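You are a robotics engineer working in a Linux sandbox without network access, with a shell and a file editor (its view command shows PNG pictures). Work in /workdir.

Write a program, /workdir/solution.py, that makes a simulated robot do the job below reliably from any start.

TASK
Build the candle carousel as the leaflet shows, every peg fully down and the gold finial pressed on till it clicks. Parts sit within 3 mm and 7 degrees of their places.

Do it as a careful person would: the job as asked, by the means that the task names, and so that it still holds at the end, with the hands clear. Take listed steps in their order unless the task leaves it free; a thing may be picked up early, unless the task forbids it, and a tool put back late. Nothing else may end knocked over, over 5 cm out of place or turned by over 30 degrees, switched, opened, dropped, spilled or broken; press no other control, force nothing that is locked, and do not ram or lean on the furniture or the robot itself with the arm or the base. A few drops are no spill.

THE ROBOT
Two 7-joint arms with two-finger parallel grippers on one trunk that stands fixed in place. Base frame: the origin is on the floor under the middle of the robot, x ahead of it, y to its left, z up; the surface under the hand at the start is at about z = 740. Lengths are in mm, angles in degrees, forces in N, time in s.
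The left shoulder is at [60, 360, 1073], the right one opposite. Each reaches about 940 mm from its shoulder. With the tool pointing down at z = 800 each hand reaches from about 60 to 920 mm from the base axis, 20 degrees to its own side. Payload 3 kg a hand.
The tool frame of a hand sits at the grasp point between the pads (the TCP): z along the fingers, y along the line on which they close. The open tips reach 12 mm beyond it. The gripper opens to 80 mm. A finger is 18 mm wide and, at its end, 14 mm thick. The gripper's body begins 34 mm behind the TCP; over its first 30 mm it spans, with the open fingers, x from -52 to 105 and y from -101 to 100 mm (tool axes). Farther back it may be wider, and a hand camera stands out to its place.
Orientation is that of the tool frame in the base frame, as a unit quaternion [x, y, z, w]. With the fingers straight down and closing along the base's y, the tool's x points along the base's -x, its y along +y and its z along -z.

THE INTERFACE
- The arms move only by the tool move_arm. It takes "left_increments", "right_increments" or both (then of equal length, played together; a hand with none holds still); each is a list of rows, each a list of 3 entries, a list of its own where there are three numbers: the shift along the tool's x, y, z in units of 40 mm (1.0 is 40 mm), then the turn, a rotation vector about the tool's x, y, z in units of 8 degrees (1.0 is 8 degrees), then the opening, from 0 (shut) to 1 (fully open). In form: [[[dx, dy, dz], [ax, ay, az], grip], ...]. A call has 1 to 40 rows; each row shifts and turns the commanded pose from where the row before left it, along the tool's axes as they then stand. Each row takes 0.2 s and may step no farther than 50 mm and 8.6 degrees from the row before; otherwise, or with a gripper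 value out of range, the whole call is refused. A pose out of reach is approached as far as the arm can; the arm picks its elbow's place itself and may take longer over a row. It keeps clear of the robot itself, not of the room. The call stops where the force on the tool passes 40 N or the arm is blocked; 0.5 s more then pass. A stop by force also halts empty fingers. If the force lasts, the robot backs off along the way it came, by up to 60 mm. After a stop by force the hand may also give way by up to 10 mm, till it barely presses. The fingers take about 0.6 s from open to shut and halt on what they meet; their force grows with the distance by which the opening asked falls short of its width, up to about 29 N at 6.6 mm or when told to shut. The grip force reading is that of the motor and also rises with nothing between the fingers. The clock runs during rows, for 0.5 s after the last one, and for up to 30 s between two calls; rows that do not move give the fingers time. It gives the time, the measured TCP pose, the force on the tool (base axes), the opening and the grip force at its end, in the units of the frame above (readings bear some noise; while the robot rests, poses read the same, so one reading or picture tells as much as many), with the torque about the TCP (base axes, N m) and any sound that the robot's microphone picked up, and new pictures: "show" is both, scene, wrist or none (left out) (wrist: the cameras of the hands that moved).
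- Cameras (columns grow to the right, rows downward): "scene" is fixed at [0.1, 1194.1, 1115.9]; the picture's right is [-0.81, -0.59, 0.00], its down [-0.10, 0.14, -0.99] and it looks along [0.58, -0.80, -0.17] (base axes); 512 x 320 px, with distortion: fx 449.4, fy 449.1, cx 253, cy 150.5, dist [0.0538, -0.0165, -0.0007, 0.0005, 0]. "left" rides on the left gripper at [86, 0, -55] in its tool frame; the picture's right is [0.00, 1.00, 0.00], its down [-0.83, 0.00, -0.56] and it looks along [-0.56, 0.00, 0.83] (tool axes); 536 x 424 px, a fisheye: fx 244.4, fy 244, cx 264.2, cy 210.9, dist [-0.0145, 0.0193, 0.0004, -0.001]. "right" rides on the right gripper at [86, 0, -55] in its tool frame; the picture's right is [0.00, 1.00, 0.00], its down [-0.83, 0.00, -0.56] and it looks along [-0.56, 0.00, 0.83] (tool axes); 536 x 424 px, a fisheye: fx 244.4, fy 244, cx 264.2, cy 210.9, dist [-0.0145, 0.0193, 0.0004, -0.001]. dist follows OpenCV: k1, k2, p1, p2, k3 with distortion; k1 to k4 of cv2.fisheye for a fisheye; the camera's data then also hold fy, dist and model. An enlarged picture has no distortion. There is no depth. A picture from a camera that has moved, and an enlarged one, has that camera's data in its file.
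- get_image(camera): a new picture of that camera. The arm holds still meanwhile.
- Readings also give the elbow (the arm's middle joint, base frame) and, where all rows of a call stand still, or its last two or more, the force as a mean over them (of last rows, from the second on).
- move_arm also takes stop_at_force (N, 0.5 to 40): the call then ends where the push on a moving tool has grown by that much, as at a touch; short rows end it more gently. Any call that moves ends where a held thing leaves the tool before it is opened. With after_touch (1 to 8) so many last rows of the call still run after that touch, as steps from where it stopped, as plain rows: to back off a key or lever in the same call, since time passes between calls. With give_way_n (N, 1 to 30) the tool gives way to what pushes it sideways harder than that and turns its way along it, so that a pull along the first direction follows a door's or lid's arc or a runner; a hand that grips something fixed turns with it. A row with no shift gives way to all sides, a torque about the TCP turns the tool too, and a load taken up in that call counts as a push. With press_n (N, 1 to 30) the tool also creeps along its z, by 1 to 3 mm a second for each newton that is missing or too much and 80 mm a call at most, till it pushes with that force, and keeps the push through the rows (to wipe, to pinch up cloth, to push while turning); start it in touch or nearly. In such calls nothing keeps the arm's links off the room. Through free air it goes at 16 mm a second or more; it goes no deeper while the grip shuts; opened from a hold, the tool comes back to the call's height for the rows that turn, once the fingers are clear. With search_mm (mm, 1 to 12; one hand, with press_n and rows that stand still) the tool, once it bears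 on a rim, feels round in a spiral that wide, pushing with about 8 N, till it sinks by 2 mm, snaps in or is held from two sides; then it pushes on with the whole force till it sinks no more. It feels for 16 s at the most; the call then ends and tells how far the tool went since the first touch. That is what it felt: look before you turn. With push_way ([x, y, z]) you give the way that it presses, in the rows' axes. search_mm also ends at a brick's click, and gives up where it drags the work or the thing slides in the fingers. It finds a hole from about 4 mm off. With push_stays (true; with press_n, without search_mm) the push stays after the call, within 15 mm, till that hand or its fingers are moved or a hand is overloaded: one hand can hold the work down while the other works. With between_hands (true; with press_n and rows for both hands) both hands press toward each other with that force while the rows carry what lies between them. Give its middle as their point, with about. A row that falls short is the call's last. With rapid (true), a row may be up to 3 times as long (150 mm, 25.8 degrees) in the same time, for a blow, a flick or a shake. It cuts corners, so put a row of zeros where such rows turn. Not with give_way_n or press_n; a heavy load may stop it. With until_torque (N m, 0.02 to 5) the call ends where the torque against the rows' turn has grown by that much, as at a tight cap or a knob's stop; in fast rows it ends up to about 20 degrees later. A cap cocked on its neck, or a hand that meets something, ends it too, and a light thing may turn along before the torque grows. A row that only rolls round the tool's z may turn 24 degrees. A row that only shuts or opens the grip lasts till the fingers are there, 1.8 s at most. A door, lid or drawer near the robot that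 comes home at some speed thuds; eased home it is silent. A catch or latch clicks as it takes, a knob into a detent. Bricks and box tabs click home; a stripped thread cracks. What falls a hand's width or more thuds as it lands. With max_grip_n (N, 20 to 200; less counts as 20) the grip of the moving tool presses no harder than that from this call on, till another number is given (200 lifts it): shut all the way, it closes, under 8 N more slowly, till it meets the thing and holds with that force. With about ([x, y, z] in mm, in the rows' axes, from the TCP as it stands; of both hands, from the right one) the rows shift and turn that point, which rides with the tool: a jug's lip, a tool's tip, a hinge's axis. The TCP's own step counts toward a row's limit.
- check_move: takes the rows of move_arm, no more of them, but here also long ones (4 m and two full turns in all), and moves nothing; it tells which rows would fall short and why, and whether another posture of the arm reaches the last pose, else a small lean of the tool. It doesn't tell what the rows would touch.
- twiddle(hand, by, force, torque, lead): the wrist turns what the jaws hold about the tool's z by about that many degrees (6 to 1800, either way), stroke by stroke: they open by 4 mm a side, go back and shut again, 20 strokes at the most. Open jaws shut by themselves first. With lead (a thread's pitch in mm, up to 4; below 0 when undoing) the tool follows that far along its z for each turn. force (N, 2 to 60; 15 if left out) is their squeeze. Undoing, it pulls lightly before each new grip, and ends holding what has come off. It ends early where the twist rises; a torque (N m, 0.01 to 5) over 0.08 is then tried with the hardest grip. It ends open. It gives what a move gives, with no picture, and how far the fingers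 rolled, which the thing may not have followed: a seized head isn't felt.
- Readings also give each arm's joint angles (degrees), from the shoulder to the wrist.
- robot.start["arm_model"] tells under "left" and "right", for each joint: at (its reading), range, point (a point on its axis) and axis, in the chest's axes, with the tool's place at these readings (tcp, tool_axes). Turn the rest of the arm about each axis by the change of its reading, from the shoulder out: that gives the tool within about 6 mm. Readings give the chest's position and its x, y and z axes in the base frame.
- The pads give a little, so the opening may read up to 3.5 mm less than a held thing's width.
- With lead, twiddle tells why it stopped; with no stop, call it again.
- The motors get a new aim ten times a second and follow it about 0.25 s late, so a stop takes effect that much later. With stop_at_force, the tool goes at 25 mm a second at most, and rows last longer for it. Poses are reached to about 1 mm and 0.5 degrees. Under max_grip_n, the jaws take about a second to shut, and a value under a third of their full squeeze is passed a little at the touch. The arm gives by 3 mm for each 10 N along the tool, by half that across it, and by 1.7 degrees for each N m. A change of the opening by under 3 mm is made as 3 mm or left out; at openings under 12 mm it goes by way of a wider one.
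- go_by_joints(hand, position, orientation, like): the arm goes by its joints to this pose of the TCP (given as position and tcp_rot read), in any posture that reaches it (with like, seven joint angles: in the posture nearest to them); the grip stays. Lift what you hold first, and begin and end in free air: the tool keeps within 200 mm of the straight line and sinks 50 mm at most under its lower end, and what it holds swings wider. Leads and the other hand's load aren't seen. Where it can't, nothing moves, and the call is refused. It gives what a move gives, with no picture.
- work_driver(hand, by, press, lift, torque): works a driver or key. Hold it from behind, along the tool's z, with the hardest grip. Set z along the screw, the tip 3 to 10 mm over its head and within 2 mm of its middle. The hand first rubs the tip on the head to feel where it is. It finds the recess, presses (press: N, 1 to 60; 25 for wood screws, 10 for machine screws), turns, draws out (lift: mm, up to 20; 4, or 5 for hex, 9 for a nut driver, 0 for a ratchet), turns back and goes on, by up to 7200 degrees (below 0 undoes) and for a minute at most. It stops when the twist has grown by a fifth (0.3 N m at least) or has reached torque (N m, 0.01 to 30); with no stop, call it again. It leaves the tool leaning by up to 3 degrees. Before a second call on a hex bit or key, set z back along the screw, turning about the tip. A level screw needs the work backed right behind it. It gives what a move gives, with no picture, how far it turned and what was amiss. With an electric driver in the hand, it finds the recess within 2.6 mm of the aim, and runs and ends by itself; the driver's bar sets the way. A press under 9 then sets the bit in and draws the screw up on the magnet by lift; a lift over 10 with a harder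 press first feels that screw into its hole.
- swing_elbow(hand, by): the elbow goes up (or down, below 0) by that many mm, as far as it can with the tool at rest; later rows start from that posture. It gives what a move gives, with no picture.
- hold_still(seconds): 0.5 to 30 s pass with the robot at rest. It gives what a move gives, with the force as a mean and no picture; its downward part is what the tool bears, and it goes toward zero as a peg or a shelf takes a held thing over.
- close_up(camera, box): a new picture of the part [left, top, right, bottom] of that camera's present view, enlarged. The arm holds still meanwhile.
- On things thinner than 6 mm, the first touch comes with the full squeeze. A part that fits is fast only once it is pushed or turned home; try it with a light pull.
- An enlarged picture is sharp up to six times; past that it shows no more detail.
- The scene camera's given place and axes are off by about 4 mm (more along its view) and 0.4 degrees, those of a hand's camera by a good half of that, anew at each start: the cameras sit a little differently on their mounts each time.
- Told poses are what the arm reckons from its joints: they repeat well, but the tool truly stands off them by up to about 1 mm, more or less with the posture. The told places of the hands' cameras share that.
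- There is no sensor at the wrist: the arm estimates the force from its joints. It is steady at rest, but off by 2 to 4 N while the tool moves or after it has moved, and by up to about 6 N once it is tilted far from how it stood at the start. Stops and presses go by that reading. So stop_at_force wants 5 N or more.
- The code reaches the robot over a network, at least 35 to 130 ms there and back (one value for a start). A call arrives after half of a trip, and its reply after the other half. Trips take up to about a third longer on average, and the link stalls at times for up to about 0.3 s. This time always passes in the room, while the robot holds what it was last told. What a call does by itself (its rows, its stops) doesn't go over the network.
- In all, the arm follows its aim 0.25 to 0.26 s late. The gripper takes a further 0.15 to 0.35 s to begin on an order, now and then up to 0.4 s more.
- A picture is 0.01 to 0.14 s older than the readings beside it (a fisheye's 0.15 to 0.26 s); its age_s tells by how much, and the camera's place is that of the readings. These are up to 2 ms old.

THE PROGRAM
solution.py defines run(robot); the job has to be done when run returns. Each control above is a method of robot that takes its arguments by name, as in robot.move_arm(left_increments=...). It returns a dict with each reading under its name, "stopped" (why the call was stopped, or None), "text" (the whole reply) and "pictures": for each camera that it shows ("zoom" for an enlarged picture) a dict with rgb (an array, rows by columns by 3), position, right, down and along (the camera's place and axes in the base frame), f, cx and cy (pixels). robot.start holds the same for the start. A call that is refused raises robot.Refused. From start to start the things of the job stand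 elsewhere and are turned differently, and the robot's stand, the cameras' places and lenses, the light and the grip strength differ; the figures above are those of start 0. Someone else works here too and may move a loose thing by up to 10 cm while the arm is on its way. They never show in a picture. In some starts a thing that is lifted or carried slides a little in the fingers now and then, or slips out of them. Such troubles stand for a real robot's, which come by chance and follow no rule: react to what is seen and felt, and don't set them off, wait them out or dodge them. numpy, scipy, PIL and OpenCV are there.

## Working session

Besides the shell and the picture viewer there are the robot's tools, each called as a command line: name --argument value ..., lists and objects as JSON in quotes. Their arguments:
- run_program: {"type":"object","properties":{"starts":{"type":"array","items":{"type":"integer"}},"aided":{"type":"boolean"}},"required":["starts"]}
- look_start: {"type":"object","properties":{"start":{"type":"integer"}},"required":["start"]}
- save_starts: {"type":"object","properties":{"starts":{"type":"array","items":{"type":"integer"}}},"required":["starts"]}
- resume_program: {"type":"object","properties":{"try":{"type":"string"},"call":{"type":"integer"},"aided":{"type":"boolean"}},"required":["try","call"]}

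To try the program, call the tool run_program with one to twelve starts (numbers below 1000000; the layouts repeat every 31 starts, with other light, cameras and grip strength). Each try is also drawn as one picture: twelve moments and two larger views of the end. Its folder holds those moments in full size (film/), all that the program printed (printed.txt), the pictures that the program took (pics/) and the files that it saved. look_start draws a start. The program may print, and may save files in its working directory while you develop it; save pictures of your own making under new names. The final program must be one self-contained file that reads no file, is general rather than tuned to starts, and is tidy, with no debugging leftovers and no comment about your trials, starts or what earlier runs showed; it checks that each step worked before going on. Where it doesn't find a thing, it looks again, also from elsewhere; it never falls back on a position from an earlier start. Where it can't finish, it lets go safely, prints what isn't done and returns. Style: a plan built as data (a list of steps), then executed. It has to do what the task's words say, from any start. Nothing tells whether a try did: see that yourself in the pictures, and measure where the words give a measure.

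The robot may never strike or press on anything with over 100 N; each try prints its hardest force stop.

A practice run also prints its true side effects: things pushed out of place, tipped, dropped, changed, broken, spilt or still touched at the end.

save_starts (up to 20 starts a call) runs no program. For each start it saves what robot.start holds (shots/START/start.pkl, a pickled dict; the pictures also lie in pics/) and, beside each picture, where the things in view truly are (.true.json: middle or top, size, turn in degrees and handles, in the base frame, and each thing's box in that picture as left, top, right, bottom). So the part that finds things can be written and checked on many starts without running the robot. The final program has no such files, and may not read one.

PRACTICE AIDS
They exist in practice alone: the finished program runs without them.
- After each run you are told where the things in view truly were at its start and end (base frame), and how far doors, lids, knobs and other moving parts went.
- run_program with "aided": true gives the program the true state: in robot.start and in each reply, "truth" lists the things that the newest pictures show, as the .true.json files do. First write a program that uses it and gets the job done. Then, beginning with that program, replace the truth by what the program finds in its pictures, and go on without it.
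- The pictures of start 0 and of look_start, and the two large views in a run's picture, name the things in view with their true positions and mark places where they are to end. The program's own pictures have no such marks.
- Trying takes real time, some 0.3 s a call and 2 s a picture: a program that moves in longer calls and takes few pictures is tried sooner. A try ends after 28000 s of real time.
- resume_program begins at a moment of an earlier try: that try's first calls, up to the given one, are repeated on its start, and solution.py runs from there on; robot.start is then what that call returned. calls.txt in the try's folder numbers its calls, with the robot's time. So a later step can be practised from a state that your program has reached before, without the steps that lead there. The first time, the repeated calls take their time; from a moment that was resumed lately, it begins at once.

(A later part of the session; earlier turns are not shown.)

```bash
cd /workdir; ls -la src dev; wc -l src/*.py
```

```text
dev:
total 168
drwxr-xr-x 2 agent agent  4096 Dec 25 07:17 .
drwxr-xr-x 9 agent agent  4096 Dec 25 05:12 ..
-rw-r--r-- 1 agent agent  3426 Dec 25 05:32 ba.py
-rw-r--r-- 1 agent agent  2827 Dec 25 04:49 base.py
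-rwxr-xr-x 1 agent agent   195 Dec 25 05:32 build.sh
-rw-r--r-- 1 agent agent  2723 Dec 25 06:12 data.py
-rw-r--r-- 1 agent agent  4110 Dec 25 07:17 dbg.py
-rw-r--r-- 1 agent agent  3548 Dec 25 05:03 e1.py
-rw-r--r-- 1 agent agent  1123 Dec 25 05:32 e2.py
-rw-r--r-- 1 agent agent  1583 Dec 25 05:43 e3.py
-rw-r--r-- 1 agent agent  1148 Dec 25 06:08 e4.py
-rw-r--r-- 1 agent agent   645 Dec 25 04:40 lay.py
-rw-r--r-- 1 agent agent 18824 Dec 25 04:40 lay.txt
-rw-r--r-- 1 agent agent  1238 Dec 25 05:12 lib.py
-rw-r--r-- 1 agent agent   355 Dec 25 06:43 m1.py
-rw-r--r-- 1 agent agent  1204 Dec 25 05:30 m10.py
-rw-r--r-- 1 agent agent  1454 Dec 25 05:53 m11.py
-rw-r--r-- 1 agent agent  1453 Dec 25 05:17 m2.py
-rw-r--r-- 1 agent agent   872 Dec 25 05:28 m3.py
-rw-r--r-- 1 agent agent  2953 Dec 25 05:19 m4.py
-rw-r--r-- 1 agent agent  1948 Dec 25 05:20 m5.py
-rw-r--r-- 1 agent agent  2508 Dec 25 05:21 m6.py
-rw-r--r-- 1 agent agent  2018 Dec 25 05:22 m7.py
-rw-r--r-- 1 agent agent   925 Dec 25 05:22 m8.py
-rw-r--r-- 1 agent agent  1840 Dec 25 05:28 m9.py
-rw-r--r-- 1 agent agent   716 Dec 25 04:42 mont.py
-rw-r--r-- 1 agent agent  4117 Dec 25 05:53 mounts.pkl
-rw-r--r-- 1 agent agent  1122 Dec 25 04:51 ortho.py
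-rw-r--r-- 1 agent agent  2663 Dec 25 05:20 p0.pkl
-rw-r--r-- 1 agent agent  3008 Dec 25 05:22 p3.pkl
-rw-r--r-- 1 agent agent   799 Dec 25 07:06 resume.py
-rw-r--r-- 1 agent agent  1180 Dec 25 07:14 show.py
-rw-r--r-- 1 agent agent  2146 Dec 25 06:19 t_find.py
-rw-r--r-- 1 agent agent   782 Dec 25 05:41 t_ik.py
-rw-r--r-- 1 agent agent  2096 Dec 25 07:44 t_plan.py
-rw-r--r-- 1 agent agent  1870 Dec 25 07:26 x1.py

src:
total 100
drwxr-xr-x 2 agent agent  4096 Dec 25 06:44 .
drwxr-xr-x 9 agent agent  4096 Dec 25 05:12 ..
-rw-r--r-- 1 agent agent  3125 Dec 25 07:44 a_geometry.py
-rw-r--r-- 1 agent agent  7921 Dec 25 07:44 b_shapes.py
-rw-r--r-- 1 agent agent  3440 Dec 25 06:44 c_parts.py
-rw-r--r-- 1 agent agent 12012 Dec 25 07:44 d_vision.py
-rw-r--r-- 1 agent agent  2057 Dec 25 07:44 e_hand.py
-rw-r--r-- 1 agent agent  9830 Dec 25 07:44 f_arm.py
-rw-r--r-- 1 agent agent  3329 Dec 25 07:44 g_kinds.py
-rw-r--r-- 1 agent agent  8752 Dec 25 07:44 h_scene.py
-rw-r--r-- 1 agent agent  3883 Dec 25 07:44 i_grips.py
-rw-r--r-- 1 agent agent 12619 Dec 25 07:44 j_plan.py
-rw-r--r-- 1 agent agent 11146 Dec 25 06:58 k_work.py
  106 src/a_geometry.py
  164 src/b_shapes.py
   78 src/c_parts.py
  232 src/d_vision.py
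   42 src/e_hand.py
  195 src/f_arm.py
   67 src/g_kinds.py
  173 src/h_scene.py
   74 src/i_grips.py
  232 src/j_plan.py
  226 src/k_work.py
 1589 total
```

```bash
cd /workdir; cat src/a_*.py src/b_*.py src/c_*.py
```

```text
"""Builds the candle carousel: finds each part with the hand cameras, plans a grasp, sets it in and checks it."""
from copy import copy
from dataclasses import dataclass
from functools import cache, cached_property
from itertools import product as combinations

import cv2
import numpy as np
from numpy.linalg import inv, norm
from scipy.optimize import linear_sum_assignment
from scipy.spatial import ConvexHull, cKDTree
from scipy.spatial.transform import Rotation

# ---------------------------------------------------------------- geometry (stacks of 4 x 4 poses; mm, degrees)

UP = np.array([0.0, 0.0, 1.0])


def pose(rot=np.eye(3), at=(0, 0, 0)):
    T = np.zeros(np.broadcast_shapes(np.shape(rot)[:-2], np.shape(at)[:-1]) + (4, 4))
    T[..., :3, :3], T[..., :3, 3], T[..., 3, 3] = rot, at, 1
    return T


def shift(x=0.0, y=0.0, z=0.0):
    return pose(at=np.stack(np.broadcast_arrays(x, y, z), -1))


def spin(vector, about=(0, 0, 0)):
    """The turn by a rotation vector about a point."""
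    vector, about = np.radians(vector), np.asarray(about, float)
    R = Rotation.from_rotvec(vector.reshape(-1, 3)).as_matrix().reshape(vector.shape + (3,))
    return pose(R, about - (R @ about[..., None])[..., 0])


def turn(axis, degrees):
    return spin(np.multiply.outer(degrees, np.eye(3)['xyz'.index(axis)]))


def raised(T, height):
    return shift(z=height) @ T


def product(*stacks):
    """Every way of chaining one pose from each stack."""
    T = np.eye(4)[None]
    for stack in stacks:
        T = (T[:, None] @ np.reshape(stack, (1, -1, 4, 4))).reshape(-1, 4, 4)
    return T


def carry(T, points):
    points = np.asarray(points, float)
    return points @ np.swapaxes(T[..., :3, :3], -1, -2) + (T[..., :3, 3] if points.ndim == 1 else T[..., None, :3, 3])


def unit(v):
    return v / np.maximum(norm(v, axis=-1, keepdims=True), 1e-9)


def angle(a, b):
    return np.degrees(np.arccos(np.clip(np.sum(unit(a) * unit(b), -1), -1, 1)))


def rotation_of(T):
    vectors = Rotation.from_matrix(T[..., :3, :3].reshape(-1, 3, 3)).as_rotvec()
    return np.degrees(vectors).reshape(T.shape[:-2] + (3,))


def swing(a, b):
    """The smallest rotation vector that takes direction a to direction b."""
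    return unit(np.cross(a, b)) * angle(a, b)[..., None]


def apart(A, B):
    """The distance and the angle between poses."""
    between = inv(A) @ B
    return norm(between[..., :3, 3], axis=-1), norm(rotation_of(between), axis=-1)


def heading(T):
    return np.degrees(np.arctan2(T[..., 1, 0], T[..., 0, 0]))


def wrap(degrees, period=360):
    return (degrees + period / 2) % period - period / 2


def ring(radius, count, start=0.0):
    a = np.radians(start) + np.arange(count) * 2 * np.pi / count
    return radius * np.stack([np.cos(a), np.sin(a)], 1)


def round_about(count, start=0.0):
    return turn('z', start + np.arange(count) * 360 / count)


def corners(x, y, z):
    return np.array([(a, b, c) for a in x for b in y for c in z], float)


def prism(outline, z0, z1):
    return np.array([(x, y, z) for z in (z0, z1) for x, y in outline], float)


SAME, DOWN = pose(), turn('y', 180)


# ---------------------------------------------------------------- models of the parts

WOOD, RED, GREEN, GOLD, WHITE, BLACK, STEEL, BLUE = range(8)
FACES = 18
NOTHING = np.zeros((0, FACES, 4))


def planes_of(points):
    """The faces of a convex solid as FACES rows of [normal, offset], negative inside."""
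    planes = ConvexHull(points).equations
    planes = planes[np.unique(planes.round(4) + 0.0, axis=0, return_index=True)[1]]
    return planes[np.arange(FACES) % len(planes)]


def place_planes(T, solids):
    return solids @ inv(T)


def depths(solids, points):
    """For each solid, about how far each point is outside it; negative inside."""
    return (solids[..., :3] @ points.T + solids[..., 3:]).max(1)


def hidden(points, eye, solids):
    """Which of the points some solid hides from the eye."""
    if not len(points) or not len(solids):
        return np.zeros(len(points), bool)
    at_eye = (solids[..., :3] @ eye + solids[..., 3] + 0.12).astype(np.float32)[..., None]
    rate = solids[..., :3].astype(np.float32) @ (points - eye).T.astype(np.float32)
    rate[np.abs(rate) < 1e-6] = 1e-6
    t = -at_eye / rate
    enter = np.where(rate < 0, t, 0).max(1)
    leave = np.where(rate > 0, t, 1).min(1)
    return (enter < leave).any(0)


class Shape:
    """A thing as convex solids, with points along its edges, its round sides and over its skin."""

    def __init__(self, step=1.5):
        self.step = step
        self.solids = NOTHING
        self.edges = np.zeros((0, 13))    # point, tangent, two face normals, shows from any side
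        self.sides = np.zeros((0, 5))     # axis x and y, height, radius, slope
        self.skin = np.zeros((0, 7))      # point, normal, ink

    def add(self, name, *columns):
        count = len(columns[0])
        columns = [np.broadcast_to(c, (count, np.shape(c)[-1] if np.ndim(c) else 1)) for c in columns]
        setattr(self, name, np.vstack([getattr(self, name), np.hstack(columns)]))

    def spaced(self, length, step):
        count = max(1, round(length / step))
        return ((np.arange(count) + 0.5) / count)[:, None]

    def circle(self, at, r, z, n1, n2, shows):
        way = ring(1, max(14, round(2 * np.pi * r / self.step)))
        zero = np.zeros((len(way), 1))
        normals = [np.hstack([way * n[0], zero + n[1]]) for n in (n1, n2)]
        self.add('edges', np.hstack([at + way * r, zero + z]), np.hstack([way[:, ::-1] * (-1, 1), zero]),
                 *normals, shows)

    def lathe(self, profile, at=(0, 0)):
        """A turned body from rows of (radius, height, ink of the stretch above), bottom first."""
        rows = [(0, *profile[0][1:])] + list(profile) + [(0, *profile[-1][1:])]
        last = None
        for (r0, z0, ink), (r1, z1, _) in zip(rows, rows[1:]):
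            n = unit(np.array([z1 - z0, r0 - r1], float))
            if last:
                self.circle(at, r0, z0, last[0], n, float(last[1] != ink or last[0] @ n < 0.6))
            last = n, ink
            for t in self.spaced(np.hypot(r1 - r0, z1 - z0), 2 * self.step)[:, 0]:
                r, z = r0 + t * (r1 - r0), z0 + t * (z1 - z0)
                way = ring(1, max(6, round(np.pi * r / self.step)))
                zero = np.zeros((len(way), 1))
                self.add('skin', np.hstack([at + way * r, zero + z]), np.hstack([way * n[0], zero + n[1]]), ink)
            if z1 > z0:
                t = self.spaced(z1 - z0, self.step)
                self.add('sides', t * 0 + at, z0 + t * (z1 - z0), r0 + t * (r1 - r0), (r0 - r1) / (z1 - z0))
                points = np.vstack([prism(at + ring(r, 16), z, z)[:16] for r, z in ((r0, z0), (r1, z1))])
                self.solids = np.concatenate([self.solids, [planes_of(points)]])
        return self

    def bore(self, at, r, z, up=1):
        """The mouth of a round hole in a face."""
        self.circle(at, r, z, (0, up), (0, up), 1.0)
        self.skin = self.skin[norm(self.skin[:, :3] - (*at, z), axis=1) > r + 0.5]
        return self

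    def wire(self, a, b):
        a, b = np.array(a, float), np.array(b, float)
        self.add('edges', a + self.spaced(norm(b - a), self.step) * (b - a), unit(b - a), -UP, (1, 0, 0), 1.0)

    def slot(self, outline):
        """The mouth of a many-sided hole in a top face."""
        for a, b in zip(outline, np.roll(outline, 1, 0)):
            self.add('edges', a + self.spaced(norm(b - a), self.step) * (b - a), unit(b - a), UP, UP, 1.0)
        self.skin = self.skin[norm(self.skin[:, :3] - outline.mean(0), axis=1) > 5]

    def block(self, points, ink, flank=None):
        """A convex body; flank is the ink of its upright faces."""
        hull = ConvexHull(points)
        normals = hull.equations[:, :3]
        for i, face in enumerate(hull.simplices):
            for k, j in enumerate(hull.neighbors[i]):
                a, b = points[np.delete(face, k)]
                bend = normals[i] @ normals[j]
                if i < j and bend < 0.9999:
                    t = self.spaced(norm(b - a), self.step)
                    self.add('edges', a + t * (b - a), unit(b - a), normals[i], normals[j], float(bend < 0.6))
        planes = planes_of(points)
        for plane in np.unique(planes, axis=0):
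            n, on = plane[:3], points[np.abs(points @ plane[:3] + plane[3]) < 1e-3]
            u = unit(on[norm(on - on[0], axis=1).argsort()[1]] - on[0])
            axes = np.array([u, np.cross(n, u)])
            flat = (on - on[0]) @ axes.T
            a, b = [lo + self.spaced(hi - lo, 2 * self.step) * (hi - lo) for lo, hi in zip(flat.min(0), flat.max(0))]
            grid = on[0] + (a[:, None] * axes[0] + b[None] * axes[1]).reshape(-1, 3)
            grid = grid[(grid @ planes[:, :3].T + planes[:, 3]).max(1) < 1e-3]
            self.add('skin', grid, n, ink if flank is None or abs(n[2]) > 0.5 else flank)
        self.solids = np.concatenate([self.solids, [planes]])
        return self

    def box(self, x, y, half_x, half_y, z0, z1, ink):
        return self.block(corners((x - half_x, x + half_x), (y - half_y, y + half_y), (z0, z1)), ink)

    def include(self, other, T):
        """Adds another shape, upright at T."""
        R, edges, skin = T[:3, :3].T, other.edges, other.skin
        self.add('edges', carry(T, edges[:, :3]), *[edges[:, k:k + 3] @ R for k in (3, 6, 9)], edges[:, 12:])
        self.add('skin', carry(T, skin[:, :3]), skin[:, 3:6] @ R, skin[:, 6:])
        self.add('sides', carry(T, other.sides[:, :3]), other.sides[:, 3:])
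        self.solids = np.concatenate([self.solids, place_planes(T, other.solids)])

    @cached_property
    def middle(self):
        return self.skin[:, :3].mean(0)

    def inside(self, points):
        return (depths(self.solids, points) < -0.01).any(0)

    def joined(self):
        """Drops the edges and the skin that lie in the joints between blocks."""
        point, step = self.edges[:, :3], 0.2 * (self.edges[:, 6:9] - self.edges[:, 9:12])
        self.edges = self.edges[~(self.inside(point + step) | self.inside(point - step))]
        self.skin = self.skin[~self.inside(self.skin[:, :3] + 0.2 * self.skin[:, 3:6])]
        return self

    def outline(self, eye):
        """Points and tangents of the edges that show from the eye (own axes)."""
        e = self.edges
        sight = unit(eye - e[:, :3])
        a, b = np.sum(sight * e[:, 6:9], 1), np.sum(sight * e[:, 9:12], 1)
        rows = [e[((a * b < 0) | (e[:, 12] > 0)) & (np.maximum(a, b) > 0.05), :6]]
        x, y, z, r, slope = self.sides.T
        reach = (r - slope * (eye[2] - z)) / np.maximum(np.hypot(eye[0] - x, eye[1] - y), 1e-6)
        for side in (-1, 1):
            a = np.arctan2(eye[1] - y, eye[0] - x) + side * np.arccos(np.clip(reach, -1, 1))
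            c, s = np.cos(a), np.sin(a)
            row = np.stack([x + r * c, y + r * s, z, -slope * c, -slope * s, z * 0 + 1], 1)
            rows.append(row[np.abs(reach) < 0.95])
        return np.vstack(rows)


def plinth_shape():
    shape = Shape(2).lathe([(94.3, 0, RED), (94.3, 3, RED), (92, 6, RED), (92, 20, WOOD)]).bore((0, 0), 3.1, 20)
    for hole, cup in zip(ring(68, 3), ring(74, 3, 60)):
        shape.bore(hole, 4.1, 20).lathe([(10.5, 20, GOLD), (10.5, 33, GOLD)], cup).bore(cup, 6.55, 33)
    return shape


def turntable_shape():
    shape = Shape(1.5).lathe([(2, 0, STEEL), (3, 2, STEEL), (3, 12, GOLD), (8, 12, GOLD), (8, 14, GREEN),
                              (46, 14, GREEN), (46, 25, GREEN), (6, 25, WOOD), (6, 80.5, WOOD), (3, 85.5, STEEL),
                              (3, 138, STEEL), (1.8, 140, STEEL)])
    for hole in ring(30, 3, 60):
        shape.bore(hole, 3.1, 25).bore(hole, 3.1, 14, -1)
    return shape


def snowman_shape():
    return Shape(1).lathe([(2, 0, WOOD), (3, 2, WOOD), (3, 10, WHITE), (8, 10, WHITE), (11.4, 15, WHITE),
                           (11.4, 25.2, WHITE), (7.9, 31.7, RED), (9.4, 31.7, RED), (9.4, 35.1, RED),
                           (7.8, 35.1, WHITE), (8.7, 39, WHITE), (8.5, 45, WHITE), (6.6, 48.4, BLACK),
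                           (9.7, 48.4, BLACK), (9.7, 50.3, BLACK), (6, 50.3, BLACK), (5.2, 60, BLACK)])


def pillar_shape():
    return Shape(1.2).lathe([(2.2, 0, WOOD), (4, 3, WOOD), (4, 12, RED), (8.4, 12, RED), (8.4, 24, RED), (5.8, 28, RED),
                             (8.4, 41.5, RED), (8.4, 62.5, RED), (5.8, 76, RED), (8.4, 80, RED), (8.4, 92, RED),
                             (4, 92, WOOD), (4, 101, WOOD), (2.2, 104, WOOD)])


def candle_shape():
    return Shape(1).lathe([(5.1, 0, WHITE), (6.3, 2, WHITE), (6.3, 52.7, WHITE), (2.3, 58.2, WHITE)])


def canopy_shape():
    shape = Shape(1.5)
    arm = np.vstack([ring(12.5, 16, -90)[:9] + (68, 0), [(7.217, 12.5), (-0.01, 0), (7.217, -12.5)]])
    for T in round_about(3):
        shape.block(carry(T, prism(arm, 0, 8)), WOOD, RED)
    shape.joined()
    for hole, r in [((0, 0), 3.55)] + [(hole, 4.45) for hole in ring(68, 3)]:
        shape.bore(hole, r, 8).bore(hole, r, 0, -1)
    return shape


def hub_shape():
    shape = Shape(1).lathe([(28, 0, RED), (28, 24, RED), (3, 24, WOOD), (3, 31, WOOD), (2, 33, WOOD)])
    for T in round_about(6):
        shape.slot(carry(T, [(13.9, -2.6, 24), (24.1, -2.6, 24), (24.1, 2.6, 24), (13.9, 2.6, 24)]))
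    return shape.bore((0, 0), 3.1, 0, -1)


def finial_shape():
    return Shape(1).lathe([(7.7, 0, GOLD), (7.7, 10.6, GOLD), (4.7, 14.9, GOLD), (10, 20.7, GOLD), (9.9, 29.7, GOLD),
                           (0.4, 42.2, GOLD)]).bore((0, 0), 3, 0, -1)


def vane_shape():
    blade = [(x, side * y) for x, y in ((33, 5.8), (98.5, 18.5), (105, 10.1)) for side in (1, -1)]
    shape = Shape(1.2).box(17.75, 0, 22.75, 4.45, 0, 10, WOOD).box(0, 0, 5, 2.45, -12, 0.01, WOOD)
    return shape.block(carry(shift(z=4.7) @ turn('x', 30), prism(blade, -1.1, 1.1)), WOOD).joined()


def left_tray_shape():
    shape = Shape(2).box(0, 0, 149.7, 129.7, 0, 8, WOOD).box(-60, 90, 68, 13, 8, 21, WOOD)
    return shape.box(-105, -35, 13, 68, 8, 19.5, WOOD).box(85, 66, 23, 23, 8, 21, WOOD)


def right_tray_shape():
    shape = Shape(2).box(0, 0, 149.7, 129.7, 0, 8, WOOD).box(-65, -60, 63, 13, 8, 22, WOOD)
    for x in range(-125, 126, 50):
        shape.box(x, 110, 9, 10.5, 8, 22, WOOD).box(x, 73, 4, 2.3, 8, 21, WOOD)
    return shape


def leaflet_shape():
    return Shape(2).block(carry(shift(z=4.5) @ turn('y', 28.5), corners((0, 4), (-210, 210), (0, 298))), WHITE)
```

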